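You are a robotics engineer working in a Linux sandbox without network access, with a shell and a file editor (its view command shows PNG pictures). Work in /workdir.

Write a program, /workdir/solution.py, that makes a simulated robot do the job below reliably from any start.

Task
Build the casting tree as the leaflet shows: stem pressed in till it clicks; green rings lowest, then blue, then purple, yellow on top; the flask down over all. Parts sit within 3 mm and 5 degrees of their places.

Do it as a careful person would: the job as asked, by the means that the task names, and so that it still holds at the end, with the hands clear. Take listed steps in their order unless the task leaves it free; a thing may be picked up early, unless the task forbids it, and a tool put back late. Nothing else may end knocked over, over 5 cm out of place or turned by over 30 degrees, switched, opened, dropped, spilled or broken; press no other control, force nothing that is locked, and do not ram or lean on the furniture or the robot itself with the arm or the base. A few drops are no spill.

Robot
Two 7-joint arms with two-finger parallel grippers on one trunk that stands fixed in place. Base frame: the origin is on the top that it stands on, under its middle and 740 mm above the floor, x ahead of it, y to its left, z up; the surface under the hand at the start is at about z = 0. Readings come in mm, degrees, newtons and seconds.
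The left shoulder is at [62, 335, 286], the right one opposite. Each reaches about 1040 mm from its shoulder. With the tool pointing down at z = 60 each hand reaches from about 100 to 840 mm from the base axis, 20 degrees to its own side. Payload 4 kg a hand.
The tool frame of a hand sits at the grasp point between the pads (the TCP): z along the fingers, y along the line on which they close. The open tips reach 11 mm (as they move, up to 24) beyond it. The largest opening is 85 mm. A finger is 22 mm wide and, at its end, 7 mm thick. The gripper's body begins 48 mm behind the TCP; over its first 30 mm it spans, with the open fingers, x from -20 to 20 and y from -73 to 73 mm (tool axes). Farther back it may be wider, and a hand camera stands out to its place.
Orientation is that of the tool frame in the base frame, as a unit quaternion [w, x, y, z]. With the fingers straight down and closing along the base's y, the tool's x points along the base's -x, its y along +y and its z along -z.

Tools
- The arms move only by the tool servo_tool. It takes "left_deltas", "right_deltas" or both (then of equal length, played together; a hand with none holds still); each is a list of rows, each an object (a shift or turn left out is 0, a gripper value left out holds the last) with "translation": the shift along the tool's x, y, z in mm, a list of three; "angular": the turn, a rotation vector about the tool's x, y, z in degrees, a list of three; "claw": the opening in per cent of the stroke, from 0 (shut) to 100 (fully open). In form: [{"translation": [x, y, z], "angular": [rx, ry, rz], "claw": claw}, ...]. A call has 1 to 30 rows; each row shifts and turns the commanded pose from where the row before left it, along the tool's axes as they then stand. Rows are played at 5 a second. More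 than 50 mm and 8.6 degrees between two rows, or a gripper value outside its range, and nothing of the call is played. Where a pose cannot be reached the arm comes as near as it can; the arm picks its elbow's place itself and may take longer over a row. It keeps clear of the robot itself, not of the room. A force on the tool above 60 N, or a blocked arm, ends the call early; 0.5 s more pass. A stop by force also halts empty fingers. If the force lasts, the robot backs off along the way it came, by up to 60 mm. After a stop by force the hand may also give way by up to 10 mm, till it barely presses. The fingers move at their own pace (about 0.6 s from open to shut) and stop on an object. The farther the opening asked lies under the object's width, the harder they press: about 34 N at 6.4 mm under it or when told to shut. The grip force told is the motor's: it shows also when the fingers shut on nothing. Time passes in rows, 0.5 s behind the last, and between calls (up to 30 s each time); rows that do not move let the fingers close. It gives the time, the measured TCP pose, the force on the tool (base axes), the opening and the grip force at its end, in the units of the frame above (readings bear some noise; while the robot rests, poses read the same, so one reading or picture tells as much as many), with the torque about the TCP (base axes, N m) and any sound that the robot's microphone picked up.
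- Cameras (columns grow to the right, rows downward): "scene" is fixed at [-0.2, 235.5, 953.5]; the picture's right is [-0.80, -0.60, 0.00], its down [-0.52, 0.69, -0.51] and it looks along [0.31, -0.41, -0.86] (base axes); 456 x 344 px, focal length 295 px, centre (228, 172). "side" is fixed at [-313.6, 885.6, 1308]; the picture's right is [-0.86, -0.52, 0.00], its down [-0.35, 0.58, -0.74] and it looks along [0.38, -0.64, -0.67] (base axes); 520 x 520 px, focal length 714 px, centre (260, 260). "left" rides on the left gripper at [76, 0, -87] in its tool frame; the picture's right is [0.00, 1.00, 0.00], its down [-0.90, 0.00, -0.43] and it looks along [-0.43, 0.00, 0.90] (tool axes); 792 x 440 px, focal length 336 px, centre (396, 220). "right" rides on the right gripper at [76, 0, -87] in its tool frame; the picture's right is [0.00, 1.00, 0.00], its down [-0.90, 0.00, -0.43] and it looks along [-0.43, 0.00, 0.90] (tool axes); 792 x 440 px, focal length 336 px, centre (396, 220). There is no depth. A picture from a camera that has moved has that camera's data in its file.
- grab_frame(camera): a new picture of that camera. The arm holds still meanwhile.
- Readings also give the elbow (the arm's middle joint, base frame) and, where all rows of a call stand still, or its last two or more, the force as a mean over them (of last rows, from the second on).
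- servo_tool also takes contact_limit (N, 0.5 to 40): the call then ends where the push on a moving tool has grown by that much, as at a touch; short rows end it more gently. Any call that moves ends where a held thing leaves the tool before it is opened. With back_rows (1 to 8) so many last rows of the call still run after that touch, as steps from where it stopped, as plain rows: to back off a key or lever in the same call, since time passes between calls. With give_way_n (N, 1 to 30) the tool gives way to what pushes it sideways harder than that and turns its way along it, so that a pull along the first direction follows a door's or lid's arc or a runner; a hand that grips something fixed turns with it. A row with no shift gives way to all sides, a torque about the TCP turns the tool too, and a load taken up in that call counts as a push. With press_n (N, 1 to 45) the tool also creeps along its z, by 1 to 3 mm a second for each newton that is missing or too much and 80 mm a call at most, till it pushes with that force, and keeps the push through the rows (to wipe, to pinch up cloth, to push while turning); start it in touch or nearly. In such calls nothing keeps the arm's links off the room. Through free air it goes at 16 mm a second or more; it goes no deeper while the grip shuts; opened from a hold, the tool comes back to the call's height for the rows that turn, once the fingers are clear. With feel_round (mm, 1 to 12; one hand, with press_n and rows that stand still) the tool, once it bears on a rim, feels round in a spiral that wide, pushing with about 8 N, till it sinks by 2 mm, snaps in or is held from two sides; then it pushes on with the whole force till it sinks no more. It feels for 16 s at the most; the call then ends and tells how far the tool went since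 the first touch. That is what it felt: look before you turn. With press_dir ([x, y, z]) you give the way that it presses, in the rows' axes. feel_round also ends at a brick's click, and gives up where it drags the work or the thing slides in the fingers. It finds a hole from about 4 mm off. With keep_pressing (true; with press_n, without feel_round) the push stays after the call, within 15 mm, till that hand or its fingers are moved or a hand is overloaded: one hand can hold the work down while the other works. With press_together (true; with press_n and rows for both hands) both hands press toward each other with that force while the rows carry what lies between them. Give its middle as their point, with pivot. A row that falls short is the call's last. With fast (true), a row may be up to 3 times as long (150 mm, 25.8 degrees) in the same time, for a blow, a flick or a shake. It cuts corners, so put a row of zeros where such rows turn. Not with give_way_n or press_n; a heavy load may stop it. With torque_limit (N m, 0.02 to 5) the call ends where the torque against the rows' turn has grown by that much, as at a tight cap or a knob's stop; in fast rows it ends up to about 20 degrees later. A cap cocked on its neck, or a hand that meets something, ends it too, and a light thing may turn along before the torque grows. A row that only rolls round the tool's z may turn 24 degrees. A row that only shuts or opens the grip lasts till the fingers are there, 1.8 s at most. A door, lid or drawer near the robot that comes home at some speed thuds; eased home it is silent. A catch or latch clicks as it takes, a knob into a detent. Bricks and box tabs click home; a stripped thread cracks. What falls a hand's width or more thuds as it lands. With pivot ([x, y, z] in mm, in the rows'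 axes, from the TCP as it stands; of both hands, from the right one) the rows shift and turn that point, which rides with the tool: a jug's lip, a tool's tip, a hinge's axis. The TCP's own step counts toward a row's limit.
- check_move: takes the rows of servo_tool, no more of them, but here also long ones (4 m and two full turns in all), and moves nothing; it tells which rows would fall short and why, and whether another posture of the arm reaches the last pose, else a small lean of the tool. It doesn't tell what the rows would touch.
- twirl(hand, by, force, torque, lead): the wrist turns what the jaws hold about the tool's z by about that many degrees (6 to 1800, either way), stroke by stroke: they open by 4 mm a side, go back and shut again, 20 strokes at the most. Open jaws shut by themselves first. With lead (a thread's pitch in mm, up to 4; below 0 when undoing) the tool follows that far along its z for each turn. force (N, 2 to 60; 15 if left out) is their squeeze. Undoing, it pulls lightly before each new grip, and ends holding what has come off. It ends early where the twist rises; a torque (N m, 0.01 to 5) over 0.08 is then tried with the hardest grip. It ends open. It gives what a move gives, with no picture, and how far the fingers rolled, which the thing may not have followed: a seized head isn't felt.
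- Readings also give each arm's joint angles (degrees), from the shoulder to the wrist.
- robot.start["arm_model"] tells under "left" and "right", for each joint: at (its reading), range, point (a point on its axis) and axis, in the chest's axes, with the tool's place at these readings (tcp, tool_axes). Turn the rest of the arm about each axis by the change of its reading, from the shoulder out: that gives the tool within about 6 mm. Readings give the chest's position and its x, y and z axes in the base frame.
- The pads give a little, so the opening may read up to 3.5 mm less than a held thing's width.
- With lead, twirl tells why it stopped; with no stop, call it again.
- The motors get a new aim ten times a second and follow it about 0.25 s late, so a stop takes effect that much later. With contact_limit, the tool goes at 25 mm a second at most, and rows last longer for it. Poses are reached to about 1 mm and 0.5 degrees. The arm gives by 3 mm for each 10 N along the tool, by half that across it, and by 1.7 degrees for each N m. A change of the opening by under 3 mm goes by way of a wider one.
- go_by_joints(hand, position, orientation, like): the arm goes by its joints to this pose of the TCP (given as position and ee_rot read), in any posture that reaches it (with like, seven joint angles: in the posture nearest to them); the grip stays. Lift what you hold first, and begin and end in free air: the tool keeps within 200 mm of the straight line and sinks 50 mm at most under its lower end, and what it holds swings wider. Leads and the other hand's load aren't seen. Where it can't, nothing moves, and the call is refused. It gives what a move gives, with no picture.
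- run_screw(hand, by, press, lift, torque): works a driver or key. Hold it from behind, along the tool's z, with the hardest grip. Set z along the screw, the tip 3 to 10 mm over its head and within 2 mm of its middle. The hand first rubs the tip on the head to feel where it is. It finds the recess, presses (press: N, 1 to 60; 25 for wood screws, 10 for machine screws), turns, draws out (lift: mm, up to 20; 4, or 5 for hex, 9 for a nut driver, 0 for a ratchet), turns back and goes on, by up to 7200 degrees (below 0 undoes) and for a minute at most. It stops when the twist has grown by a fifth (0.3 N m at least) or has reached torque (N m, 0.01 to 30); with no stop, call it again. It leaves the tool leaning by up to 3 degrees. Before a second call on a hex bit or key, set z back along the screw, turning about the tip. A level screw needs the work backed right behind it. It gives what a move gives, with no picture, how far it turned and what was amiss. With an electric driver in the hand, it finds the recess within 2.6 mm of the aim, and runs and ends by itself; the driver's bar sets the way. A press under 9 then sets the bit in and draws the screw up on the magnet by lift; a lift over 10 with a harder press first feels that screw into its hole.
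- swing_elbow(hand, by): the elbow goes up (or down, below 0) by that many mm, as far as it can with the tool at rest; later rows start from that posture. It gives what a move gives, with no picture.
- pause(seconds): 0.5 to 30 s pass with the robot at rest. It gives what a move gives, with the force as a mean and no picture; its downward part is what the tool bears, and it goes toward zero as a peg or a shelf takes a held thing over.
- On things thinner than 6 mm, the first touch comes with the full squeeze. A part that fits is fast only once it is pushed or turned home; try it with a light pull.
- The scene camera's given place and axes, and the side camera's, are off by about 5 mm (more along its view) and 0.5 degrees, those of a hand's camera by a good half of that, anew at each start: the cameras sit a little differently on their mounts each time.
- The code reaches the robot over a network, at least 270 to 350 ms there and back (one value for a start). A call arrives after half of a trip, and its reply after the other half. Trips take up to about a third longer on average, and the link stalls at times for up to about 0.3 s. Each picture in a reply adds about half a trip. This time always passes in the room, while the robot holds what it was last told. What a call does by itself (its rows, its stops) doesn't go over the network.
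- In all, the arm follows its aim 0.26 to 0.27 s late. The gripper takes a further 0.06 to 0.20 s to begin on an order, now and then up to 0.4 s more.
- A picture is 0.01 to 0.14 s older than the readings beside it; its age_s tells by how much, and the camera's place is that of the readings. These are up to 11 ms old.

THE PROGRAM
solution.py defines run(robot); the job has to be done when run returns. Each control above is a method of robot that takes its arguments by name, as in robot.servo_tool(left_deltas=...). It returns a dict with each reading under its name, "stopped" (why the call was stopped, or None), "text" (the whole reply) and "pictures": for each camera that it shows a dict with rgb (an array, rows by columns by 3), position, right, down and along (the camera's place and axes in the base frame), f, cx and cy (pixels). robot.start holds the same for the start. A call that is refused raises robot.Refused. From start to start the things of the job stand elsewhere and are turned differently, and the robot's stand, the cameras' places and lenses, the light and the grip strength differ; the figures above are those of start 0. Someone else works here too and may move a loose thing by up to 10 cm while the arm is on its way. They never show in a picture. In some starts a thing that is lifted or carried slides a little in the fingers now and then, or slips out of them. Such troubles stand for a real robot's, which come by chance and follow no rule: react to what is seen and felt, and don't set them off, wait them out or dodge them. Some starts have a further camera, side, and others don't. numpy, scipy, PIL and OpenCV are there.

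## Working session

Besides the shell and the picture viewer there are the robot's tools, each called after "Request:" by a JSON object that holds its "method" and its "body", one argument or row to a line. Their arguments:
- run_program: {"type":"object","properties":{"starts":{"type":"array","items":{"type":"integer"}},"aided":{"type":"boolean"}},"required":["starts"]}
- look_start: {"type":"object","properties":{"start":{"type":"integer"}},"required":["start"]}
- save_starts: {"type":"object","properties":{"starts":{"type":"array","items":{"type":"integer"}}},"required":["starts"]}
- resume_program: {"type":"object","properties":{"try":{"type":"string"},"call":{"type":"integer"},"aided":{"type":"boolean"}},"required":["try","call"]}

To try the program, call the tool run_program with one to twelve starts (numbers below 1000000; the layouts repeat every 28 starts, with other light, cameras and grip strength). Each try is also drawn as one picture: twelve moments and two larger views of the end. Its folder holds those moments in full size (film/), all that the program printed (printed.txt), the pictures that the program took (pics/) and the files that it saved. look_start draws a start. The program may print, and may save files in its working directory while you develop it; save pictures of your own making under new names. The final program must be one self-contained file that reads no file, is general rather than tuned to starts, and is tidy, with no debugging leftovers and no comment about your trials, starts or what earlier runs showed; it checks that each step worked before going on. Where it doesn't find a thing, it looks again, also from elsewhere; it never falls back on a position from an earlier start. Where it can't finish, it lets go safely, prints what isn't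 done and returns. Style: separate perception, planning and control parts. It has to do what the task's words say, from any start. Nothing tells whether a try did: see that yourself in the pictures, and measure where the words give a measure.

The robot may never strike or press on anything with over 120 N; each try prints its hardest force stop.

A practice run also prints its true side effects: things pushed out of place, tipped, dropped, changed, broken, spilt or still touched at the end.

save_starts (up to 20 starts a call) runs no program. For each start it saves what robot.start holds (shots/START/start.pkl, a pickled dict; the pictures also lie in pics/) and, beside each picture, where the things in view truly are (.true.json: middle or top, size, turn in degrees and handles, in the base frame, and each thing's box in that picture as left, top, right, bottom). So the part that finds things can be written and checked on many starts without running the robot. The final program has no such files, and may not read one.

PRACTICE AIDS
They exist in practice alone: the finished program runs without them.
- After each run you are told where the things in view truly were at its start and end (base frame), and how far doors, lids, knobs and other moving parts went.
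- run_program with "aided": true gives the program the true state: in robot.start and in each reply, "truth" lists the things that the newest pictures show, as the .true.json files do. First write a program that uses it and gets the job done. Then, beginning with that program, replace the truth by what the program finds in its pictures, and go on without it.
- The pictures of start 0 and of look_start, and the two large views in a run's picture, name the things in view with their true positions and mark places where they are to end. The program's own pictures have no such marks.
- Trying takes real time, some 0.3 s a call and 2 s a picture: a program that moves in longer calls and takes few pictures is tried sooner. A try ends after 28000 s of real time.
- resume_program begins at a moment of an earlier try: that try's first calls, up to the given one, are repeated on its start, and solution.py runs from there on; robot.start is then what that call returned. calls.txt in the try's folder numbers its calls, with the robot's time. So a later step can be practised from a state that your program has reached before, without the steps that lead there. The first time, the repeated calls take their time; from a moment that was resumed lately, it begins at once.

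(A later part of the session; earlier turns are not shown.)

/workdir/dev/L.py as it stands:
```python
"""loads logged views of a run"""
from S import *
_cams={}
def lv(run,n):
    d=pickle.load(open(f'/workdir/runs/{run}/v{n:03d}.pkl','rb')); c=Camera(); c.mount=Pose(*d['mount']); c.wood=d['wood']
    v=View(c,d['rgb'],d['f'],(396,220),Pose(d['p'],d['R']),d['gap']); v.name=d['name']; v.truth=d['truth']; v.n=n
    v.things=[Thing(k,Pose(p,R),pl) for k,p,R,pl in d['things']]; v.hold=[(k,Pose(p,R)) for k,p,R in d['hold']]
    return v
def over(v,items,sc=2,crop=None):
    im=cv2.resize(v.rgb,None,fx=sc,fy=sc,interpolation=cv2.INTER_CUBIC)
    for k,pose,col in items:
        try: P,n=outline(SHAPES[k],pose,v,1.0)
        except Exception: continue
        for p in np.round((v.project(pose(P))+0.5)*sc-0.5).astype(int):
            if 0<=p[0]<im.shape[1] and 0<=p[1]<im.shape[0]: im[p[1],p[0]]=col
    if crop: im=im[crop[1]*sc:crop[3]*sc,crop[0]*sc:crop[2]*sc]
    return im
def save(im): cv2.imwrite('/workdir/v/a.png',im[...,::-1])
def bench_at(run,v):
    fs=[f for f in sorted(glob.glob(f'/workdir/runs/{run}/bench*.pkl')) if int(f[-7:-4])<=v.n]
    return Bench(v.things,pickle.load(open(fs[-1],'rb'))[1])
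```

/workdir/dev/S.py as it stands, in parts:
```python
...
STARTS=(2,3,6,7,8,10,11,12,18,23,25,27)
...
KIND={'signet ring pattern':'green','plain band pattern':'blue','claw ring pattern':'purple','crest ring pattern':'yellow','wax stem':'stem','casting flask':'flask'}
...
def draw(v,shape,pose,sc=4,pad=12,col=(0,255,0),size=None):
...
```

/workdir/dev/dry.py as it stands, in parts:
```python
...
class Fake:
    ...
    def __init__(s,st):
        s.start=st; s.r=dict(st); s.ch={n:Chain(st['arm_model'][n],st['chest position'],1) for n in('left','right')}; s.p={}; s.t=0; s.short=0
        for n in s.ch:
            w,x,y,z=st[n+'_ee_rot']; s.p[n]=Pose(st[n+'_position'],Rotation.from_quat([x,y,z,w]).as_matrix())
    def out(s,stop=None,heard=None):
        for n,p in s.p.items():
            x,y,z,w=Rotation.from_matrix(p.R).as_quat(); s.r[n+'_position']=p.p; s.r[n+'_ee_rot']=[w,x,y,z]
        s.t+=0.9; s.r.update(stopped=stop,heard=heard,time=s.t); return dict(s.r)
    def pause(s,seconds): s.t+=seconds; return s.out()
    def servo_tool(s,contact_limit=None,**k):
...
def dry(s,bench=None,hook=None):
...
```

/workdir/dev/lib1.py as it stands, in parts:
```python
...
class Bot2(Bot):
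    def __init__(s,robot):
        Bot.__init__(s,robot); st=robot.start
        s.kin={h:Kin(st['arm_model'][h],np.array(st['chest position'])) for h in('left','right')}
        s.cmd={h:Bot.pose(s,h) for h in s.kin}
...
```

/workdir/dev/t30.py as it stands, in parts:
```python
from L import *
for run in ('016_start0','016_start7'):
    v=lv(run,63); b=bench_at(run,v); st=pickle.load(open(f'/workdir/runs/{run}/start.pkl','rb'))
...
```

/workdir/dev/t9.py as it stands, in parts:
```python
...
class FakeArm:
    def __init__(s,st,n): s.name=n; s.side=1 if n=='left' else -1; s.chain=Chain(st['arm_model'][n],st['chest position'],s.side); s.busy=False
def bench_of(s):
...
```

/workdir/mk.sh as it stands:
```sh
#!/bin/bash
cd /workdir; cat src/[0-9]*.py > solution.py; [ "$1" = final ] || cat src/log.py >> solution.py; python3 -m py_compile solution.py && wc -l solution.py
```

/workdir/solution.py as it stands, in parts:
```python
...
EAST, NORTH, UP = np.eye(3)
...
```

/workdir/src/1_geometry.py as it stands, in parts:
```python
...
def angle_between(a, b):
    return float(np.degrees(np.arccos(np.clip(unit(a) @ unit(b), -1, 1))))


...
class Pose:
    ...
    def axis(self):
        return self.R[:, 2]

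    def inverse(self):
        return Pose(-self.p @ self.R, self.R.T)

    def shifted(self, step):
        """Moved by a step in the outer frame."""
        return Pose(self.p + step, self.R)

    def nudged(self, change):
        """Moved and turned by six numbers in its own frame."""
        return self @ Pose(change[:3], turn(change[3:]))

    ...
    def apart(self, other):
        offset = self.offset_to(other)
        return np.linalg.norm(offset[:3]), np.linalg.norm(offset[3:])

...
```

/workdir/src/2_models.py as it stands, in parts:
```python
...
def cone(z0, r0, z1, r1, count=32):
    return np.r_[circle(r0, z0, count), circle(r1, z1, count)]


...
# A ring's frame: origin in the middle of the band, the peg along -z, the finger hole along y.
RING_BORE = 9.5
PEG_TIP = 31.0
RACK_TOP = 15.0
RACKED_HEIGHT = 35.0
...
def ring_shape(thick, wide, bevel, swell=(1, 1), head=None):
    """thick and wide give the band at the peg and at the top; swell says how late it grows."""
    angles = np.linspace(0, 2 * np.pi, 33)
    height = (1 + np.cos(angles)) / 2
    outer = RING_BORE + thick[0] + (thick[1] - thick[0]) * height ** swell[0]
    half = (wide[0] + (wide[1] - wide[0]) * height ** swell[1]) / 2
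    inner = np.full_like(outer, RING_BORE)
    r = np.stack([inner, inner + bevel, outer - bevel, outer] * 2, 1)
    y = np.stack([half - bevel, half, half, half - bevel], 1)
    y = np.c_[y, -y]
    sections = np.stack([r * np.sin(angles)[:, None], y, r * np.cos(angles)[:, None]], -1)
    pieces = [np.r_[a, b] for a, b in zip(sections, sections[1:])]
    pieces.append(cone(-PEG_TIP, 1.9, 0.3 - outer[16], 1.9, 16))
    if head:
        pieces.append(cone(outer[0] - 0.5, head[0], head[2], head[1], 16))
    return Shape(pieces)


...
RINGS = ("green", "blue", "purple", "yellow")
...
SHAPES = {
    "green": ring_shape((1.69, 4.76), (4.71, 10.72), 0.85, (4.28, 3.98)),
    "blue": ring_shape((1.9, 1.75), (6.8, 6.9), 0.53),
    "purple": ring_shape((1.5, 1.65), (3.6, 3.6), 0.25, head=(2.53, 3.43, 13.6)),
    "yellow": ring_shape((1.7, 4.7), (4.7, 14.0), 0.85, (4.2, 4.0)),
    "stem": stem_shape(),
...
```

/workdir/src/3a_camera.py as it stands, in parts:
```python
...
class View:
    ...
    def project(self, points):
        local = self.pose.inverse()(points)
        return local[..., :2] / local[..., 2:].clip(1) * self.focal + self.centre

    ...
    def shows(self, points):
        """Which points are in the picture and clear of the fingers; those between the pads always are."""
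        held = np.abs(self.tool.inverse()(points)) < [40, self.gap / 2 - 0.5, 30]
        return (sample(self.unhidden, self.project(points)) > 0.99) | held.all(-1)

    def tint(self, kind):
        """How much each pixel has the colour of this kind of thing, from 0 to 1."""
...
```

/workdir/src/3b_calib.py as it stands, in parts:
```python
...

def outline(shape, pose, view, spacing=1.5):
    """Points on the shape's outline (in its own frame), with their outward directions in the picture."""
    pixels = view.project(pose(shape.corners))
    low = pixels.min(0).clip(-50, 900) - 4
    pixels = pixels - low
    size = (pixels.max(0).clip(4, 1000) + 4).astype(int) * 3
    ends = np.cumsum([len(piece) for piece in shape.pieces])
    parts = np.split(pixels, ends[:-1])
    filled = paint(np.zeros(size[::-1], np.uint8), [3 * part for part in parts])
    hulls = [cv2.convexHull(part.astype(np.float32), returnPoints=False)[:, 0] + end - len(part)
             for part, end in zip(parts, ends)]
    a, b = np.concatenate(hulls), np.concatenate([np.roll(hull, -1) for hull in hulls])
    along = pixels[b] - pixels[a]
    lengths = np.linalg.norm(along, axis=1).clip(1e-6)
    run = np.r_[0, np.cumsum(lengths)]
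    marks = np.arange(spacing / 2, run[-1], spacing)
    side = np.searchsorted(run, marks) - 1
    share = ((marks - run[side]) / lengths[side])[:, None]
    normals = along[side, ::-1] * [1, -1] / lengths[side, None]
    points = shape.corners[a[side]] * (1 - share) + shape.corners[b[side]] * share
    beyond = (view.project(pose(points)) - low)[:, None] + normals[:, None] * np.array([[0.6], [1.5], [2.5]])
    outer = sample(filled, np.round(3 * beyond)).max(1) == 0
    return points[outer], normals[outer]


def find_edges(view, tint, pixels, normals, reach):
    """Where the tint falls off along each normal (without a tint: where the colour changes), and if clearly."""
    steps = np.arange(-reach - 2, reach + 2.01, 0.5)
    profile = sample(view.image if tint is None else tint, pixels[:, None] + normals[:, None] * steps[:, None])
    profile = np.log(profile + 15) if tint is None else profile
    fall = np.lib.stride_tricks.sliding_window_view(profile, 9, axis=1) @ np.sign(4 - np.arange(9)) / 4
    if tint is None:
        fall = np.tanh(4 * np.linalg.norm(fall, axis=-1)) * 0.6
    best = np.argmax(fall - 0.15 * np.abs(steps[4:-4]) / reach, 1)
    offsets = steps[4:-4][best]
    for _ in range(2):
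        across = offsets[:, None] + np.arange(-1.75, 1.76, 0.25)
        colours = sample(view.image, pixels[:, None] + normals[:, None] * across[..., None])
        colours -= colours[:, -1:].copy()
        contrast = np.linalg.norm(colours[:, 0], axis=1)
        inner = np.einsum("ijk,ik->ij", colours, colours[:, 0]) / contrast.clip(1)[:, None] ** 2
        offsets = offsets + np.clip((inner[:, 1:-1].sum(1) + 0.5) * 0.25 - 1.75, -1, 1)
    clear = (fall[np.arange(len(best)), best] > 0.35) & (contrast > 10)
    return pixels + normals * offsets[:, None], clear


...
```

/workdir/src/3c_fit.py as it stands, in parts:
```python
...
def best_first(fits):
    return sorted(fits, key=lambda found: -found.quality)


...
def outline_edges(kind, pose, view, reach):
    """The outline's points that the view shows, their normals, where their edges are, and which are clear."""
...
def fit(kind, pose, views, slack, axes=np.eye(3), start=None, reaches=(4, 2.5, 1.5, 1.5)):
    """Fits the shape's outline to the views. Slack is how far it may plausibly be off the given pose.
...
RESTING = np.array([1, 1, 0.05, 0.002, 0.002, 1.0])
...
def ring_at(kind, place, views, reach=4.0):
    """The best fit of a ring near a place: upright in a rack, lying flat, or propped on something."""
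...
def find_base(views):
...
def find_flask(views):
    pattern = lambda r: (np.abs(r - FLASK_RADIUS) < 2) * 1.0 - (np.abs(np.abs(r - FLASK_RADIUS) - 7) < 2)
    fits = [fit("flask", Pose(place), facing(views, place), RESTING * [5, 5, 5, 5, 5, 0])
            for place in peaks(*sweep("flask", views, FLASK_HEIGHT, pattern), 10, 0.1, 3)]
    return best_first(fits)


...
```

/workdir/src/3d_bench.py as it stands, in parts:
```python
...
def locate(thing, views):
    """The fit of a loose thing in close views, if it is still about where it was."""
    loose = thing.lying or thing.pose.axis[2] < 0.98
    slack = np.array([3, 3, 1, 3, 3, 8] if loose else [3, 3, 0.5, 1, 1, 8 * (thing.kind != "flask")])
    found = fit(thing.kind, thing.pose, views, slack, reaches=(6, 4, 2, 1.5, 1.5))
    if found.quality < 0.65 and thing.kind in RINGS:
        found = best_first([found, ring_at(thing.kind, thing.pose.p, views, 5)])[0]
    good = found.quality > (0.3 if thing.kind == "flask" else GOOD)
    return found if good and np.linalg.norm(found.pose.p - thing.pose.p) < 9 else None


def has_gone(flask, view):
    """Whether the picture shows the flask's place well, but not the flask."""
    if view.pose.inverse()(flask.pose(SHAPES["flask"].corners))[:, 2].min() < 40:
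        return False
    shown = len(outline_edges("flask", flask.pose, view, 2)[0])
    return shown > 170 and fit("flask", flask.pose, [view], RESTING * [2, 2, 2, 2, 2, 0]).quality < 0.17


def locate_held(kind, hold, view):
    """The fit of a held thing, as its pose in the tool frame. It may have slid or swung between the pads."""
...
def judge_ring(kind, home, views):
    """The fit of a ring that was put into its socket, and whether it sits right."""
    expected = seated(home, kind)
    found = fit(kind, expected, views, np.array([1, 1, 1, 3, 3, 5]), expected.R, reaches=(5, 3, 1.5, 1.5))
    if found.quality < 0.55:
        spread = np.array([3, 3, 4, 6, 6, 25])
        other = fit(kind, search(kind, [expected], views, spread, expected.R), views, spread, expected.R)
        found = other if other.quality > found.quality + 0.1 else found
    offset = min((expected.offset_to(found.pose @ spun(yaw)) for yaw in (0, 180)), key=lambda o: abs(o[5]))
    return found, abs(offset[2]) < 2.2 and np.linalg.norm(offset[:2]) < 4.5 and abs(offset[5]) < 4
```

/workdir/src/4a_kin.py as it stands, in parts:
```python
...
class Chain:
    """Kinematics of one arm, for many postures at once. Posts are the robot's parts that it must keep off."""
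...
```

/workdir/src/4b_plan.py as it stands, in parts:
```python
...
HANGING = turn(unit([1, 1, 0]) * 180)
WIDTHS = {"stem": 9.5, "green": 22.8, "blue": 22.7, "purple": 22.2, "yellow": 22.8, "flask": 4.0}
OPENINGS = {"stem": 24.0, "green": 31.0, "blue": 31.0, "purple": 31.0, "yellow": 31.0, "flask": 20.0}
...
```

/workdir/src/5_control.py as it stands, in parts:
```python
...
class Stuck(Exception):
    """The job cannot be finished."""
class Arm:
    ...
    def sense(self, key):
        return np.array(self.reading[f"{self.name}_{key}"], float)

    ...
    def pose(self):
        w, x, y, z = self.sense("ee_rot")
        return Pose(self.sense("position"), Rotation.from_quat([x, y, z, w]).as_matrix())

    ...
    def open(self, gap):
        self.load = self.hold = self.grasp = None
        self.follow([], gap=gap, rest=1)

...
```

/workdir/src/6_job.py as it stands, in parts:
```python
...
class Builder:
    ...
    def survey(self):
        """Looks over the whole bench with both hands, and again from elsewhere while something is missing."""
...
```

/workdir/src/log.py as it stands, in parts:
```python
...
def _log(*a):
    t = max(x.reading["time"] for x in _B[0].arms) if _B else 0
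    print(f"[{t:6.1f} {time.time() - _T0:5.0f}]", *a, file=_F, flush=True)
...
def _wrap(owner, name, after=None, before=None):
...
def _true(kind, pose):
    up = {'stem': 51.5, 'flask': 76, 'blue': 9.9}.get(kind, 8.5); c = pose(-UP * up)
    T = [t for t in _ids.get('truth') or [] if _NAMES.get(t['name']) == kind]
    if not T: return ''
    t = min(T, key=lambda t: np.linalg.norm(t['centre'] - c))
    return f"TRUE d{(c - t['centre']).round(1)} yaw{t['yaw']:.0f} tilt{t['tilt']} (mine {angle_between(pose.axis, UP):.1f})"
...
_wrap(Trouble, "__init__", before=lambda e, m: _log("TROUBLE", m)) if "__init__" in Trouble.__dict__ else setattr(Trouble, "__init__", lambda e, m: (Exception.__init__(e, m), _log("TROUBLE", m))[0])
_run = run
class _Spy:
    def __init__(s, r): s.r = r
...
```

```bash
cd /workdir && for r in 016_start2 016_start3; do grep -n -A26 "CHOOSE yellow" runs/$r/log.txt | cut -c1-200 | head -44; done
```

```text
179:[1139.1  1458] CHOOSE yellow [ 453. -198.    5.] right cost 5.6 hold [-6.3  0.  19. ] ax[-0.55  0.27 -0.79] yaw79.3 to [ 349. -150.  174.] True
180-[1154.4  1470]   at right [ 443. -241.   53.] q [-44  53 -31 124 -56  28 154] elbow [ 296 -568  542]
181-[1157.0  1474]  locate 68 yellow ('q0.76', [-0.6, 0.7, 1.0], np.float64(5.1), 'TRUE d[-0.1 -0.3  2.1] yaw1 tilt83 (mine 87.7)')
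182:[1157.0  1475] CHOOSE yellow [ 453. -198.    6.] right cost 5.8 hold [-6.   0.  18.8] ax[-0.61  0.28 -0.74] yaw79.0 to [ 349. -150.  174.] True
183-[1162.0  1479]   at right [ 441. -239.   54.] q [-47  54 -34 126 -60  24 156] elbow [ 285 -583  535]
184-[1163.2  1481]  locate 69 yellow ('q0.76', [-0.1, -0.1, 0.6], np.float64(0.6), 'TRUE d[-0.2 -0.4  2.8] yaw1 tilt83 (mine 88.2)')
185-[1172.2  1488]   creep [ 0.2  0.5 -0.6 -0.1  0.  -0.3]
186-[1180.3  1497]  shut 24.2 [ 0.2 -0.4  0.4]
187-[1183.8  1506]  held 70 q0.77 gap24.2 d [-0.1 -0.4  0.6] [-0.7 -1.2 -2.6] TRUE d[ 0.4 -0.3  2. ] yaw1 tilt83 (mine 86.3)
188-[1196.9  1525]   at right [ 347. -133.  215.] q [ 42  32 -25  99  37  88  -2] elbow [ 229 -183  641]
189-[1199.6  1531]  held 71 q0.78 gap24.2 d [ 0.3 -0.3 -0.4] [ 0.2 -3.2 -1.6] TRUE d[-0.5  2.9  1. ] yaw-1 tilt3 (mine 1.4)
190-[1199.6  1531]  lineup [-0.08 -0.36  0.14]
191-[1208.2  1542]   creep [-0.2 -0.3 -0.4  0.   0.1  0.1]
192-[1210.1  1545]    reply touch None [ 347.1 -134.3  196.7] [-0.3  0.5  0.3]
193-[1212.7  1551]  push left 11.7 off [-0.5  0.4 11.7 -0.1 -0.3 -0.1] F [-0.1  0.   0.4]
194-[1216.8  1558]  held 72 q0.81 gap24.1 d [-0.1 -0.1  0.2] [0.4 0.8 0.8] TRUE d[-0.6  2.5  1. ] yaw0 tilt1 (mine 1.0)
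195-[1216.8  1559]  lineup [-0.09 -0.35  0.05]
196-[1225.2  1569]   creep [-0.2  0.3  0.2 -0.3  0.5 -0.2]
197-[1227.2  1572]    reply touch None [ 345.8 -134.1  196.2] [0.2 0.3 0.2]
198-[1228.5  1575]  push left 11.5 off [-0.7 -0.2 11.5 -0.2  0.1 -0.1] F [ 0.  -0.1  0.3]
199-[1232.7  1583]  held 73 q0.83 gap24.1 d [-0.1 -0.   0.2] [0.2 0.1 0.2] TRUE d[0.3 2.1 1.1] yaw1 tilt3 (mine 1.3)
200-[1232.7  1583]  lineup [-0.07 -0.31  0.07]
201-[1241.1  1594]   creep [ 0.2  0.2  0.1 -0.1 -0.4 -0.2]
202-[1244.6  1605]    reply touch None [ 345.9 -132.5  185.7] [0.5 0.2 0.5]
203-[1245.9  1609]  push left 0.8 off [-0.7  0.3  0.8  0.2  0.1  0. ] F [ 0.  -0.2  0.4]
204-[1251.9  1619]  judge 74 yellow q0.67 True [-0.5  0.3  0.1  1.5 -0.7  0.7] TRUE d[-0.2  0.7  0.5] yaw0 tilt0 (mine 1.5)
205-[1258.4  1624]   at right [ 315. -148.  212.] q [-11   4 -59 126  22  43 117] elbow [  83 -343  705]
206-[1275.4  1639]   at right [ 349. -182.  212.] q [ -27   11  -46  120   -8   48 -103] elbow [ 124 -371  700]
207-[1284.0  1647]   at right [ 383. -148.  212.] q [-12  37 -59  95  21  77 -51] elbow [ 299 -392  629]
208-[1291.4  1655]   at right [ 349. -115.  212.] q [  1  43 -77 100  45  89   2] elbow [ 346 -339  598]
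179:[1181.0  1532] CHOOSE yellow [ 594. -281.    5.] right cost 5.0 hold [-6.2  0.  19.1] ax[-0.82 -0.   -0.57] yaw90.4 to [349. -50. 174.] True
180-[1208.4  1555]   at right [ 584. -303.   65.] q [-23  45 -16  99 -29  35 103] elbow [ 330 -450  583]
181-[1209.7  1558]  locate 68 yellow ('q0.81', [-0.2, 0.5, 1.3], np.float64(2.6), 'TRUE d[-0.1  0.5  1.9] yaw-22 tilt83 (mine 86.0)')
182:[1209.7  1559] CHOOSE yellow [ 593. -280.    6.] right cost 4.8 hold [-6.   0.  18.8] ax[-0.85 -0.   -0.53] yaw89.9 to [349. -50. 174.] True
183-[1214.3  1563]   at right [ 584. -303.   66.] q [-24  45 -16  99 -29  35 103] elbow [ 330 -454  583]
184-[1215.6  1566]  locate 69 yellow ('q0.81', [0.0, -0.2, 0.6], np.float64(2.0), 'TRUE d[-0.2  0.4  2.3] yaw-22 tilt83 (mine 84.8)')
185-[1226.2  1575]   creep [-0.9  0.6  0.1  0.   0.2  0.2]
186-[1234.6  1581]  shut 23.5 [-0.7  0.2  1.1]
187-[1239.6  1590]  held 70 q0.85 gap23.5 d [-1.3 -0.1  1.9] [-1.  -4.9 -0.9] TRUE d[ 0.1  0.3 -0.8] yaw-22 tilt83 (mine 79.9)
188-[1257.3  1613]   at right [349. -71. 210.] q [ -2  21  -5 134 -74  55 -32] elbow [ 210 -343  679]
189-[1260.1  1618]  held 71 q0.90 gap23.5 d [ 0.3  0.1 -0.1] [ 0.4 -2.2  0.6] TRUE d[-0.   0.8 -0.1] yaw178 tilt3 (mine 2.6)
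190-[1260.1  1618]  lineup [-0.1   0.62  0.02]
191-[1271.5  1631]   creep [-0.1  0.1  0.  -0.1  0.1  0.3]
192-[1273.9  1635]    reply touch None [348.3 -68.4 188.5] [ 1.   0.4 -0.2]
193-[1277.9  1648]  push left 8.1 off [-0.1 -0.5  8.1 -0.   0.4  0. ] F [ 1.  -2.6  1.1]
194-[1282.4  1658]  held 72 q0.88 gap23.5 d [ 0.6  0.1 -0.1] [ 0.5 -4.2  0.7] TRUE d[0.2 0.8 0.1] yaw179 tilt4 (mine 1.9)
195-[1282.4  1658]  lineup [-0.14  0.68 -0.07]
196-[1292.4  1670]   creep [ 0.9  0.   0.4 -0.1  0.1 -0.1]
197-[1294.6  1674]    reply touch None [348.2 -69.5 192.4] [-0.4 -0.2  1.2]
198-[1295.9  1676]  push left 10.4 off [ 0.8  0.2 10.4  0.2  0.   0.3] F [0.1 0.1 0.4]
199-[1300.2  1685]  held 73 q0.89 gap23.5 d [0. 0. 0.] [ 0.3 -0.1  0.1] TRUE d[-0.6  0.6 -0.5] yaw179 tilt5 (mine 0.7)
200-[1300.2  1685]  lineup [-0.06  0.69  0.03]
201-[1309.1  1695]   creep [-0.1 -0.  -0.   0.1  0.  -0. ]
202-[1311.1  1698]    reply touch None [349.7 -70.5 192.4] [ 0.3 -0.3  0.7]
203-[1312.4  1700]  push left 10.3 off [-0.6 -0.  10.3  0.1  0.1  0. ] F [0.2 0.  0.1]
204-[1318.1  1709]  held 74 q0.90 gap23.5 d [-0.   0.   0.1] [ 0.2 -0.1  0.2] TRUE d[-0.1  0.8 -0. ] yaw180 tilt5 (mine 0.6)
205-[1318.1  1709]  lineup [-0.13  0.7   0.06]
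206-[1328.1  1720]   creep [-0.8 -0.1  0.1  0.1  0.2  0. ]
207-[1332.2  1732]  push left -0.5 off [-0.2  0.1 -0.5 -0.3 -0.1  0.1] F [ 0.7 -2.4  4.1]
208-[1340.2  1744]  judge 75 yellow q0.70 True [-0.2 -0.2  0.1  3.2 -0.7 -1.4] TRUE d[ 0.2 -1.3  0.8] yaw180 tilt4 (mine 3.2)
```

```bash
cd /workdir/dev && export OMP_NUM_THREADS=1 OPENBLAS_NUM_THREADS=1 && cat > t32.py <<'E'
from L import *
ims=[]
for run,ns in (('016_start2',(69,71,73,74)),('016_start3',(69,71,73,75))):
    for n in ns:
        v=lv(run,n)
        if v.hold: P=v.tool@locate_held('yellow',v.hold[0][1],v).pose
        else: P=fit('yellow',[t for t in v.things if t.kind=='yellow'][0].pose,[v],np.array([2,2,2,3,3,5])).pose
        ims.append(draw(v,SHAPES['yellow'],P,size=400,pad=6,col=(255,0,255)))
save(np.vstack([np.hstack(ims[:4]),np.hstack(ims[4:])]))
E
python3 t32.py; ls
```

```text
L.py
S.py
am0.py
ba.py
bench10.pkl
bench11.pkl
bench12.pkl
bench18.pkl
bench2.pkl
bench23.pkl
bench25.pkl
bench27.pkl
bench3.pkl
bench6.pkl
bench7.pkl
bench8.pkl
cal0.py
cal10.pkl
cal11.pkl
cal12.pkl
cal18.pkl
cal2.pkl
cal23.pkl
cal25.pkl
cal27.pkl
cal3.pkl
cal6.pkl
cal7.pkl
cal8.pkl
chk.py
d1.txt
dry.py
e1.py
e2.py
e3.py
e4.py
e5.py
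e6.py
e7.py
e8.py
e9.py
fbase.py
fit0.py
fpad.py
fring.py
fstem.py
fstem2.py
geo.py
hand.py
lay.py
lib0.py
lib1.py
lib2.py
lib3.py
src_014
sv.py
t1.py
t10.py
t11.py
t12.py
t2.py
t20.py
t21.py
t22.py
t23.py
t24.py
t25.py
t26.py
t27.py
t28.py
t29.py
t3.py
t30.py
t31.py
t32.py
t4.py
t5.py
t6.py
t7.py
t8.py
t9.py
top.py
tw.py
view.py
```

View /workdir/v/a.png

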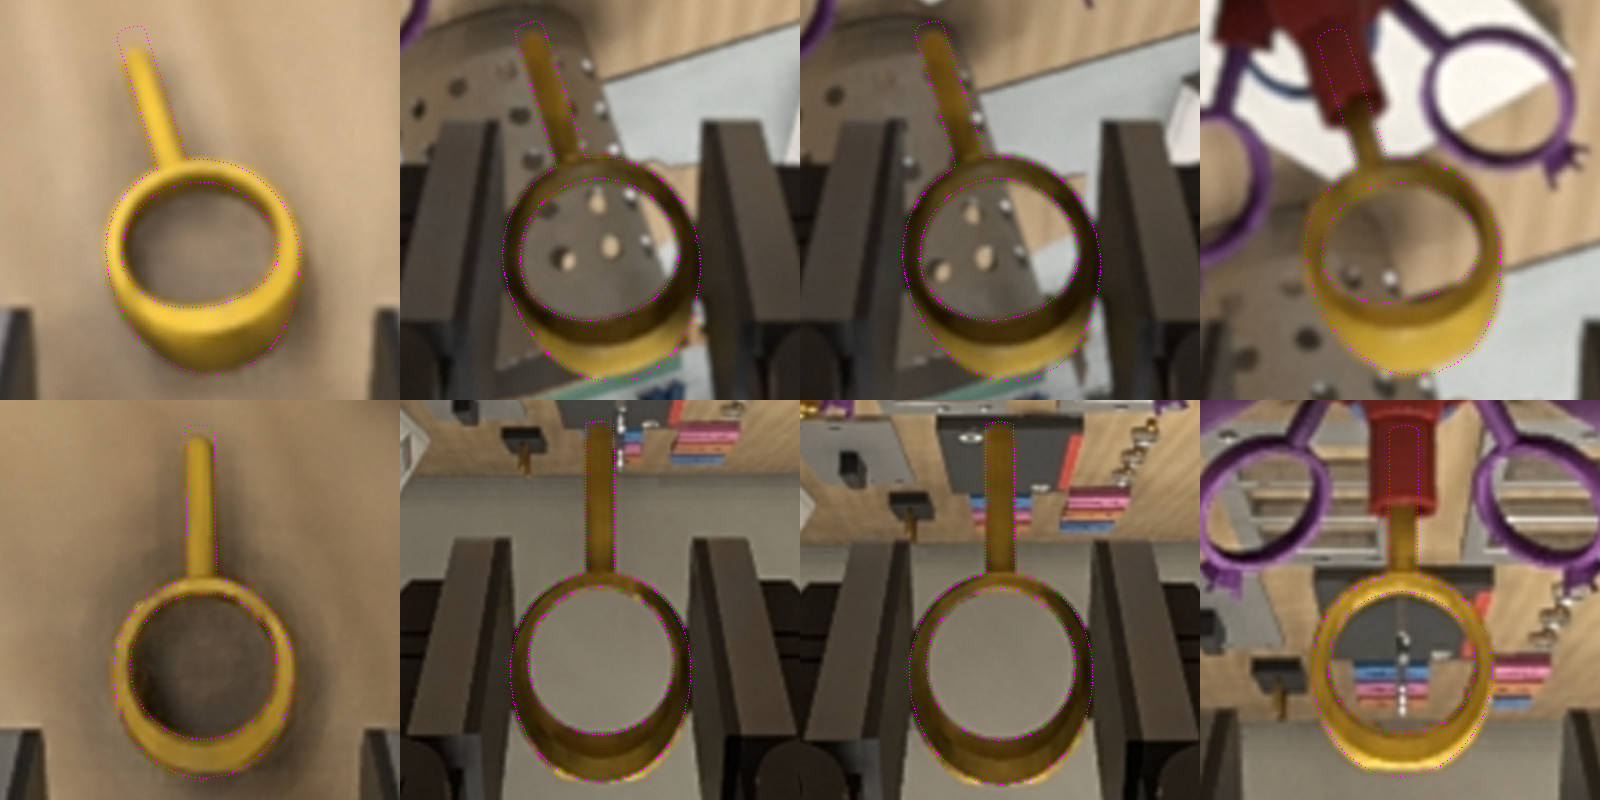

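```bash
cd /workdir/dev && export OMP_NUM_THREADS=1 OPENBLAS_NUM_THREADS=1 && cat > t33.py <<'E'
from L import *
import inspect, S
from scipy.optimize import least_squares
src=open('/workdir/src/3b_calib.py').read(); src=src[src.index('def outline('):src.index('def find_edges')].replace('def outline(','def outline2(').replace('return points[outer], normals[outer]','return a[side][outer],b[side][outer],share[outer],normals[outer]')
exec(src)
class Sh:
    def __init__(s,pieces): s.pieces=pieces; s.corners=np.concatenate(pieces)
def shape(x):
    bore,t0,t1,w0,w1,s0,s1,bevel,top,tip,pr=x
    angles = np.linspace(0, 2 * np.pi, 33); height = (1 + np.cos(angles)) / 2
    outer = bore + t0 + (t1-t0) * height ** s0; half = (w0 + (w1-w0) * height ** s1) / 2; inner = np.full_like(outer, bore)
    r = np.stack([inner, inner + bevel, outer - bevel, outer] * 2, 1); y = np.stack([half - bevel, half, half, half - bevel], 1); y = np.c_[y, -y]
    sec = np.stack([r * np.sin(angles)[:, None], y, np.minimum(r * np.cos(angles)[:, None],top)], -1)
    return Sh([np.r_[a, b] for a, b in zip(sec, sec[1:])]+[cone(-tip, pr, 0.3 - outer[16], pr, 16)])
kind=sys.argv[1]; name={v:k for k,v in KIND.items()}[kind]
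data=[]
sets={'yellow':(('016_start2',(68,69,70,71,72,73)),('016_start3',(68,69,70,71,72,73,74)))}
if kind!='yellow':
    sets[kind]=[]
    for run in ('016_start0','016_start2','016_start3','016_start7'):
        ns=[int(l.split('held')[1].split()[0]) for l in open(f'/workdir/runs/{run}/log.txt') if ' held ' in l]
        sets[kind].append((run,[n for n in ns if n<68 and lv(run,n).hold[0][0]==kind][:5]))
for run,ns in sets[kind]:
    for n in ns:
        v=lv(run,n)
        if v.hold: P=v.tool@locate_held(kind,v.hold[0][1],v).pose
        else: P=fit(kind,[t for t in v.things if t.kind==kind][0].pose,[v],np.array([2,2,2,3,3,5])).pose
        T=[t for t in v.truth if t['name']==name]
        if not T: continue
        T=min(T,key=lambda t:np.linalg.norm(t['centre']-P.p)); data.append([v,P,T])
x0=np.array({'yellow':[9.5,1.7,4.7,4.7,14,4.2,4.0,.85,13.4,31,1.9],'green':[9.5,1.69,4.76,4.71,10.72,4.28,3.98,.85,13.6,31,1.9]}[kind]); sx=np.array([.3,.5,1,1,1,2,2,.3,1,.3,.2]); x=x0.copy()
for it in range(5):
    sh=shape(x); E=[]
    for v,P,T in data:
        a,b,s,nm=outline2(sh,P,v,1.5); pts=sh.corners[a]*(1-s)+sh.corners[b]*s; ok=v.shows(P(pts))
        f,c=find_edges(v,v.tint(kind),v.project(P(pts)),nm,3 if it<2 else 1.5); c&=ok; E.append((a[c],b[c],s[c],nm[c],f[c]))
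    def res(z,full=False):
        x=z[:11]; sh=shape(x); out=[(x-x0)/sx]; d=[]
        for k,((v,P,T),(a,b,s,nm,f)) in enumerate(zip(data,E)):
            Q=P.nudged(z[12+6*k:18+6*k]); pts=sh.corners[a]*(1-s)+sh.corners[b]*s
            e=((v.project(Q(pts))-f)*nm).sum(1)+z[11]; out.append(e/np.sqrt(1+(e/.4)**2)*0.8)
            dd=np.r_[Q(UP*(sh.corners[:,2].max()-x[9])/2)-T['centre'],angle_between(Q.axis,UP)-T['tilt']]; d.append(dd); out.append(dd/[.35,.35,.35,.5])
        return d if full else np.concatenate(out)
    z=least_squares(res,np.r_[x,0,np.zeros(6*len(data))],max_nfev=8,diff_step=None,x_scale=1.0).x; x=z[:11]; print(x,'bias',z[11].round(2),'size',np.ptp(shape(x).corners,axis=0),'rms',np.sqrt((res(z)**2).mean()).round(3))
    dd=np.array(res(z,True))
    for k,dt in enumerate(data): dt[1]=dt[1].nudged(z[12+6*k:18+6*k])
print(dd)
ims=[draw(v,shape(x),P,size=400,pad=6,col=(255,0,255)) for v,P,T in data[::max(1,len(data)//8)]]
ims=[ims[i] for i in np.linspace(0,len(ims)-1,8).astype(int)]
save(np.vstack([np.hstack(ims[:4]),np.hstack(ims[4:])]))
E
time python3 t33.py yellow
```

```text
[ 9.53  1.82  4.82  5.81 12.67  4.22  4.69  0.94 13.6  30.83  1.85] bias 0.1 size [23.02 12.67 44.43] rms 0.22
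[ 9.49  1.9   4.86  5.73 12.68  4.24  4.72  0.94 13.63 30.82  1.86] bias 0.04 size [23.1  12.68 44.44] rms 0.216
[ 9.49  1.96  4.94  5.84 12.65  4.5   4.73  0.88 13.6  30.8   1.88] bias -0.01 size [23.16 12.65 44.4 ] rms 0.215
[ 9.49  1.96  4.9   5.88 12.69  4.48  4.73  0.95 13.69 30.9   1.86] bias 0.02 size [23.17 12.69 44.58] rms 0.214
[ 9.49  1.98  4.94  5.76 12.62  4.57  4.78  0.9  13.63 30.84  1.88] bias 0.01 size [23.18 12.62 44.47] rms 0.214
[[ 0.02 -0.14 -0.03  0.  ]
 [ 0.03 -0.13 -0.03  0.05]
 [ 0.46 -0.11 -0.05  0.11]
 [-0.42  0.05  0.21 -0.13]
 [-0.51 -0.06  0.32 -0.08]
 [ 0.42 -0.08  0.45 -0.1 ]
 [-0.18  0.23  0.01  0.01]
 [-0.35  0.09  0.03  0.05]
 [ 0.23  0.28 -0.11 -0.08]
 [-0.03  0.09 -0.26 -0.1 ]
 [ 0.24  0.03 -0.15  0.03]
 [-0.49  0.04 -0.52  0.07]
 [-0.09  0.05 -0.07 -0.02]]
real	0m31.229s
user	0m28.502s
sys	0m0.635s
```

View /workdir/v/a.png

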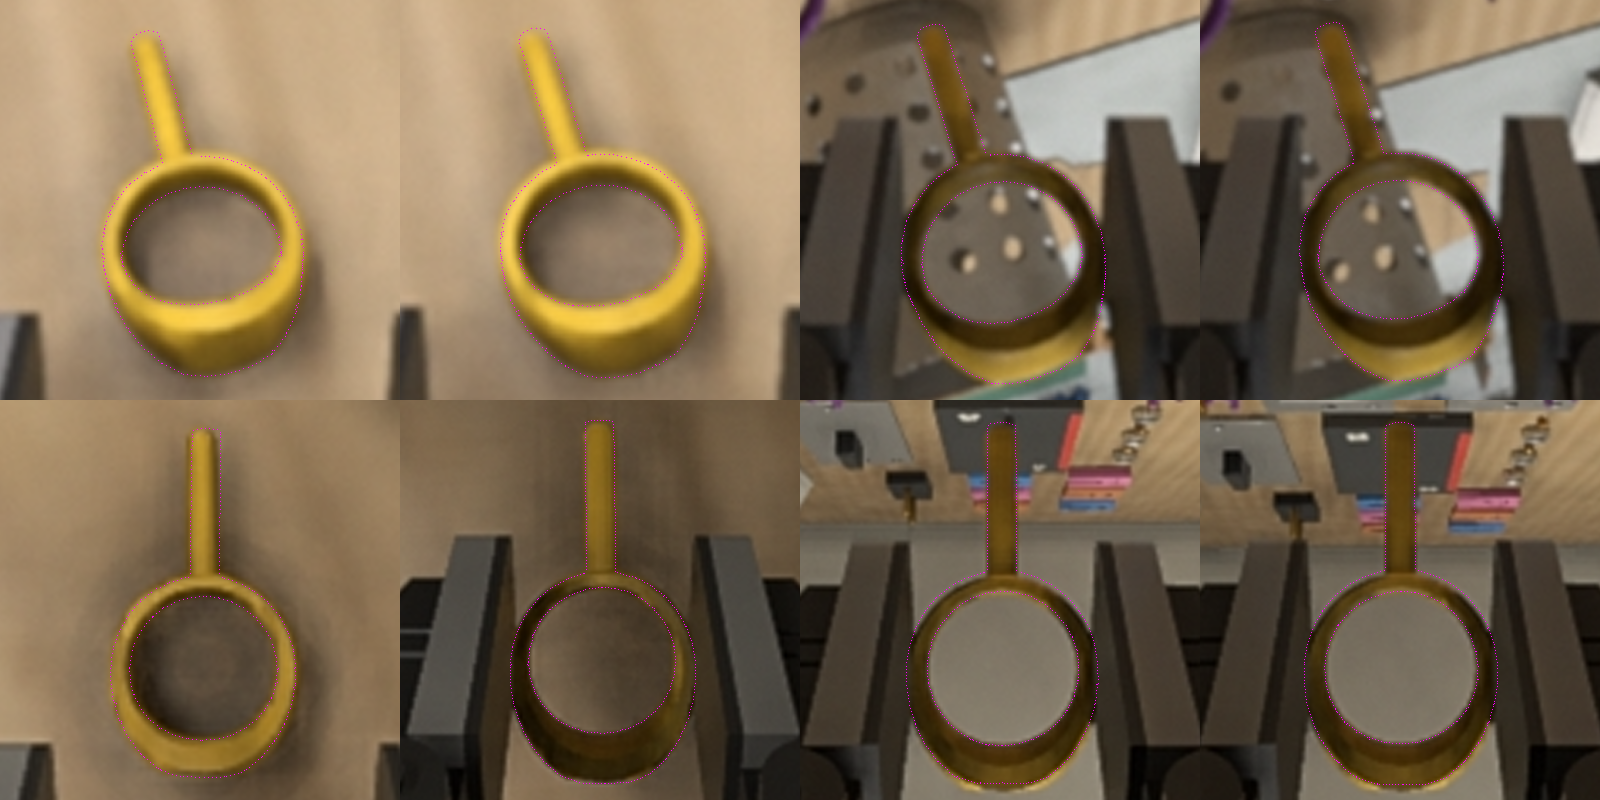

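```bash
cd /workdir/dev && export OMP_NUM_THREADS=1 OPENBLAS_NUM_THREADS=1 && time python3 t33.py green | head -5
```

```text
[ 9.46  1.7   4.82  5.19 10.69  4.54  4.84  1.04 13.44 30.57  1.88] bias 0.0 size [22.6  10.69 44.01] rms 0.195
[ 9.46  1.71  4.84  5.17 10.66  4.58  4.75  1.04 13.43 30.55  1.87] bias 0.0 size [22.59 10.66 43.99] rms 0.193
[ 9.46  1.7   4.82  5.07 10.64  4.58  4.53  1.04 13.41 30.52  1.84] bias 0.07 size [22.57 10.64 43.94] rms 0.182
[ 9.44  1.71  4.86  5.14 10.65  4.54  4.54  1.04 13.44 30.54  1.86] bias 0.01 size [22.58 10.65 43.98] rms 0.182
[ 9.45  1.71  4.83  5.08 10.65  4.59  4.53  1.05 13.42 30.55  1.85] bias 0.05 size [22.58 10.65 43.98] rms 0.182
real	1m0.947s
user	0m51.217s
sys	0m0.997s
```

```bash
cd /workdir && python3 - <<'E'
def sub(fn,a,b):
    s=open(fn).read(); assert s.count(a)==1,(fn,s.count(a),a[:60]); open(fn,'w').write(s.replace(a,b))
M='src/2_models.py'
sub(M,"r * np.cos(angles)[:, None]], -1)","np.minimum(r * np.cos(angles)[:, None], RING_TOP)], -1)")
sub(M,"RING_BORE = 9.5\nPEG_TIP = 31.0\n","RING_BORE, RING_TOP, PEG_TIP = 9.5, 13.5, 31.0\n")
sub(M,"cone(-PEG_TIP, 1.9, 0.3 - outer[16], 1.9, 16)","cone(0.25 - PEG_TIP, 1.88, 0.3 - outer[16], 1.88, 16)")
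sub(M,'ring_shape((1.69, 4.76), (4.71, 10.72), 0.85, (4.28, 3.98))','ring_shape((1.7, 4.8), (5.1, 10.65), 1.04, (4.55, 4.55))')
sub(M,'ring_shape((1.7, 4.7), (4.7, 14.0), 0.85, (4.2, 4.0))','ring_shape((1.98, 4.94), (5.76, 12.6), 0.9, (4.57, 4.78))')
sub('src/4b_plan.py','"yellow": 22.8, "flask": 4.0','"yellow": 23.6, "flask": 3.7')
E
cd dev && export OMP_NUM_THREADS=1 OPENBLAS_NUM_THREADS=1 && cat > t34.py <<'E'
from L import *
def err(kind,P,v):
    T=min([t for t in v.truth if KIND.get(t['name'])==kind],key=lambda t:np.linalg.norm(t['centre']-P.p))
    return np.r_[P(-UP*{'blue':9.9}.get(kind,8.7))-T['centre'],angle_between(P.axis,UP)-T['tilt']].round(1)
for run,ns in (('016_start2',(68,69,70,71,72,73)),('016_start3',(68,69,70,71,72,73,74))):
    g=None
    for n in ns:
        v=lv(run,n)
        if v.hold:
            g=g or v.hold[0][1]; r=locate_held('yellow',g,v); P=v.tool@r.pose; print(n,'held',round(r.quality,2),err('yellow',P,v),r.doubt)
        else:
            th=[t for t in v.things if t.kind=='yellow'][0]; r=locate(th,[v]); r2=ring_at('yellow',th.pose.p,[v],5)
            print(n,'loc',round(r.quality,2),err('yellow',r.pose,v),r.pose.p[2].round(2),'ring_at',round(r2.quality,2),err('yellow',r2.pose,v),r2.pose.p[2].round(2))
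E
python3 t34.py
```

```text
68 loc 0.85 [-0.  -0.2  0.3 -0.5] 5.46 ring_at 0.85 [-0.  -0.2  0.4  0.3] 5.39
69 loc 0.85 [-0.2 -0.3  1.2  0.6] 6.14 ring_at 0.82 [-0.1 -0.1  0.3  0.3] 5.36
70 held 0.92 [0.5 0.1 0.  1.1] [0.28 0.04 0.34 0.53 0.75 0.61]
71 held 0.93 [-0.5  1.5  0.5  0.3] [0.27 0.04 0.33 0.51 0.67 0.6 ]
72 held 0.91 [-0.6  0.9  0.6  0.1] [0.27 0.04 0.33 0.53 0.69 0.62]
73 held 0.94 [0.4 0.8 0.6 0.1] [0.26 0.04 0.33 0.52 0.65 0.6 ]
68 loc 0.85 [-0.1  0.6  0.6  2.5] 5.26 ring_at 0.83 [-0.1  0.5  0.6  0.5] 5.58
69 loc 0.94 [-0.3  0.5  1.9  4.4] 6.29 ring_at 0.9 [-0.3  0.4  0.7  0.4] 5.66
70 held 0.87 [ 0.2  0.3 -0.5 -0.7] [0.25 0.05 0.3  0.81 0.76 0.53]
71 held 0.89 [-0.   0.8 -0.1 -2.6] [0.24 0.05 0.3  0.82 0.8  0.55]
72 held 0.89 [ 0.2  1.   0.  -3.2] [0.24 0.05 0.3  0.83 0.8  0.56]
73 held 0.88 [-0.5  0.8 -0.6 -2.9] [0.23 0.05 0.29 0.83 0.79 0.56]
74 held 0.88 [-0.1  1.  -0.1 -2.6] [0.24 0.05 0.3  0.83 0.8  0.56]
```

```bash
cd /workdir && python3 - <<'E'
def sub(fn,a,b):
    s=open(fn).read(); assert s.count(a)==1,(fn,s.count(a),a[:60]); open(fn,'w').write(s.replace(a,b))
B='src/3d_bench.py'
sub(B,'''    loose = thing.lying or thing.pose.axis[2] < 0.98
    slack = np.array([3, 3, 1, 3, 3, 8] if loose else [3, 3, 0.5, 1, 1, 8 * (thing.kind != "flask")])
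    found = fit(thing.kind, thing.pose, views, slack, reaches=(6, 4, 2, 1.5, 1.5))
    if found.quality < 0.65 and thing.kind in RINGS:
        found = best_first([found, ring_at(thing.kind, thing.pose.p, views, 5)])[0]
''','''    slack = np.array([3, 3, 1, 3, 3, 8] if thing.pose.axis[2] < 0.98 else [3, 3, 0.5, 1, 1, 8])
    slack[5] *= thing.kind != "flask"
    found = fit(thing.kind, thing.pose, views, slack, reaches=(6, 4, 2, 1.5, 1.5))
    if thing.kind in RINGS and thing.place == "loose" and (found.quality < 0.65 or thing.lying):
        resting = ring_at(thing.kind, thing.pose.p, views, 5)
        found = resting if resting.quality > found.quality - 0.1 * thing.lying else found
''')
sub(B,"[3, 3, 1, 3, 3, 8] if thing.pose.axis[2] < 0.98 else [3, 3, 0.5, 1, 1, 8])","[3, 3, 1, 3, 3, 8.0] if thing.pose.axis[2] < 0.98 else [3, 3, 0.5, 1, 1, 8.0])")
E
cd dev && export OMP_NUM_THREADS=1 OPENBLAS_NUM_THREADS=1 && cat > t35.py <<'E'
from L import *
rng=np.random.default_rng(0); A=[];Bq=[]
for run in ('016_start0','016_start2','016_start3','016_start7'):
    for n in range(13,92):
        try: v=lv(run,n)
        except Exception: break
        F=[t for t in v.things if t.kind=='flask' and t.place=='loose']
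        if not F: continue
        F=F[0]
        for k in range(3):
            a=rng.uniform(0,6.28); P=F.pose.shifted((k>0)*rng.uniform(25,100)*np.array([np.cos(a),np.sin(a),0]))
            if v.pose.inverse()(P(SHAPES['flask'].corners))[:,2].min()<40: continue
            shown=len(outline_edges('flask',P,v,2)[0])
            if shown>100:
                q=fit('flask',P,[v],RESTING*[2,2,2,2,2,0]).quality; (Bq if k else A).append((shown,q,n))
A=np.array(A);Bq=np.array(Bq)
for lo,hi in((100,170),(170,250),(250,400),(400,2000)):
    print(lo,hi,'there',np.sort(A[(A[:,0]>lo)&(A[:,0]<=hi),1])[:14],'\n   gone',np.percentile(Bq[(Bq[:,0]>lo)&(Bq[:,0]<=hi),1],[10,50,75,90,100]))
for s in STARTS:
    V,T,st=survey(s); f=find_flask(V); t=[x for x in T if x['name']=='casting flask'][0]; b=find_base(V); print(s,[round(x.quality,2) for x in f],(f[0].pose.p-t['centre']).round(1),'base',round(b[0].quality,2),b[0].pose.p.round(1))
E
python3 t35.py
```

```text
100 170 there [0.4  0.67 0.72 0.75 0.75 0.77 0.79 0.81 0.81 0.83 0.85 0.85 0.87 0.9 ] 
   gone [0.   0.05 0.11 0.2  0.48]
170 250 there [0.55 0.71 0.72 0.75 0.77 0.78 0.78 0.79 0.8  0.8  0.81 0.82 0.82 0.83] 
   gone [0.   0.11 0.15 0.18 0.34]
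250 400 there [0.38 0.39 0.47 0.5  0.61 0.67 0.69 0.74 0.76 0.76 0.8  0.8  0.81 0.81] 
   gone [0.03 0.07 0.1  0.12 0.3 ]
400 2000 there [0.77 0.81] 
   gone [0.01 0.07 0.08 0.08 0.08]
2 [0.64, 0.11, 0.06] [ 0.4  0.3 75.9] base 0.83 [ 349.8 -150.    -1.2]
3 [0.82, 0.09, 0.08] [ 0.2  0.4 76. ] base 0.86 [349.3 -49.5  -0.8]
6 [0.78, 0.15, 0.09] [ 0.3 -0.4 76.1] base 0.83 [349.  -50.3  -0.6]
7 [0.76, 0.11, 0.1] [-0.1 -0.3 75.6] base 0.84 [299.6  -0.1  -0.8]
8 [0.71, 0.1, 0.08] [ 0.4 -0.9 76.1] base 0.73 [349.6 -50.3  -0.9]
10 [0.81, 0.14, 0.08] [ 0.4 -0.2 75.9] base 0.84 [299.1   0.1  -1.3]
11 [0.85, 0.1, 0.09] [-0.4 -1.  75.7] base 0.76 [348.8 -50.7  -1. ]
12 [0.68, 0.09, 0.08] [-0.2  0.7 75.2] base 0.75 [ 349.2 -149.4   -1.1]
18 [0.85, 0.08, 0.08] [-0.1 -0.2 75.5] base 0.79 [249.3 -49.8  -0.6]
23 [0.76, 0.19, 0.11] [ 0.4 -0.2 76.1] base 0.9 [299.1   0.6  -1.1]
25 [0.79, 0.08, 0.08] [ 0.3 -0.4 75.8] base 0.8 [349.3 -50.6  -0.7]
27 [0.75, 0.12, 0.1] [ 0.1 -0.3 75.9] base 0.79 [349.   50.2  -0.6]
```

```bash
cd /workdir && python3 - <<'E'
def sub(fn,a,b):
    s=open(fn).read(); assert s.count(a)==1,(fn,s.count(a),a[:60]); open(fn,'w').write(s.replace(a,b))
sub('src/3d_bench.py',".quality < 0.17",".quality < 0.22")
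sub('src/3d_bench.py',"abs(offset[5]) < 4\n","abs(offset[5]) < 3.5\n")
L='src/log.py'
sub(L,'''_run = run
''','''def _cap(b):
    if max(x.reading["time"] for x in b.arms) > _LIMIT: raise Stuck("dev time cap")
_LIMIT = 2300
_wrap(Builder, "step", before=_cap)
_wrap(Arm, "lift_elbow", before=lambda a: setattr(a, "_e", (a.sense("elbow"), a.reading["time"], a.pose)), after=lambda r, a: a.reading["time"] > a._e[1] and _log("  elbow", a._e[0].round(), a.sense("elbow").round(), f"{a.reading['time'] - a._e[1]:.1f}s", np.round(a._e[2].apart(a.pose), 1)))
_wrap(Arm, "go_by_joints", lambda r, a, g: _log("  BY JOINTS"))
_wrap(Builder, "check_flask", lambda r, b, a, f: _log(" flask ok", _true("flask", f.pose)))
_run = run
''')
sub(L,"8.5); c","8.7); c")
D='dev/dry.py'
sub(D,"Chain(st['arm_model'][n],st['chest position'],1)","Chain(st['arm_model'][n],st['chest position'])")
sub(D,"    def pause(s","    def swing_elbow(s,hand,by): s.swung=getattr(s,'swung',0)+1; return s.out()\n    def pause(s")
sub('dev/t9.py',"st['chest position'],s.side)","st['chest position'])")
E
./mk.sh; cd dev && export OMP_NUM_THREADS=1 OPENBLAS_NUM_THREADS=1 && (python3 dry.py 7 2 6 18 3 10 > /tmp/d1.txt 2>&1 & python3 dry.py 23 11 8 12 25 27 > /tmp/d2.txt 2>&1; wait; cat /tmp/d1.txt /tmp/d2.txt)
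```

```text
1843 solution.py
7 sl1 gl5 gl5 gr6 gr3 br4 br5 bl5 bl3 pr5 pl5 pl6 pl5 yr6 fr2 short 8 sim 1224 cpu 105
2 sl2 gl5 gr5 gr5 gl4 bl4 bl4 bl5 br4 pr4 pr4 pr5 pr3 yr6 fr2 short 0 sim 1176 cpu 65
6 sl1 gl5 gr5 gr5 gl4 bl4 bl5 br5 br3 pr4 pr5 pl5 pl4 yl12 fr2 short 0 sim 1240 cpu 58
18 sl2 gl5 gl5 gl5 gl4 bl4 bl5 br5 br3 pr4 pr5 pr5 pl4 yl11 fr2 short 0 sim 1211 cpu 62
3 sl1 gl5 gl5 gl3 gr3 br4 bl5 bl5 bl3 pl4 pl4 pl4 pl4 yr5 fr2 short 0 sim 1198 cpu 65
10 sr2 gr5 gr5 gl5 gl3 bl4 bl5 bl5 bl3 pr5 pr5 pl6 pl3 yl6 fl2 short 0 sim 1187 cpu 60
23 sl2 gl5 gl6 gr6 gr4 br5 bl6 bl6 bl4 pl4 pr4 pr4 pr2 yr9 fr2 short 0 sim 1187 cpu 102
11 sl1 gl4 gr5 gr5 gr3 br4 br5 br5 br3 pr4 pr5 pl6 pl3 yl6 fl2 short 0 sim 1168 cpu 57
8 sl2 gl5 gl5 gl5 gl5 bl4 bl4 br5 bl3 pl4 pr5 pr5 pr3 yr5 fr2 short 0 sim 1191 cpu 55
12 sl2 gl5 gl5 gl5 gr3 br4 br5 br4 bl3 pr4 pr6 pl6 pl5 yr7 fr2 short 0 sim 1223 cpu 58
25 sl1 gl5 gl5 gl5 gr3 br5 br4 br4 br3 pl4 pl4 pl5 pr4 yr5 fr2 short 0 sim 1176 cpu 58
27 sr2 gr5 gl6 gl5 gl4 bl5 bl5 bl6 bl3 pl4 pr3 pr4 pl3 yr5 fr2 short 0 sim 1210 cpu 60
```

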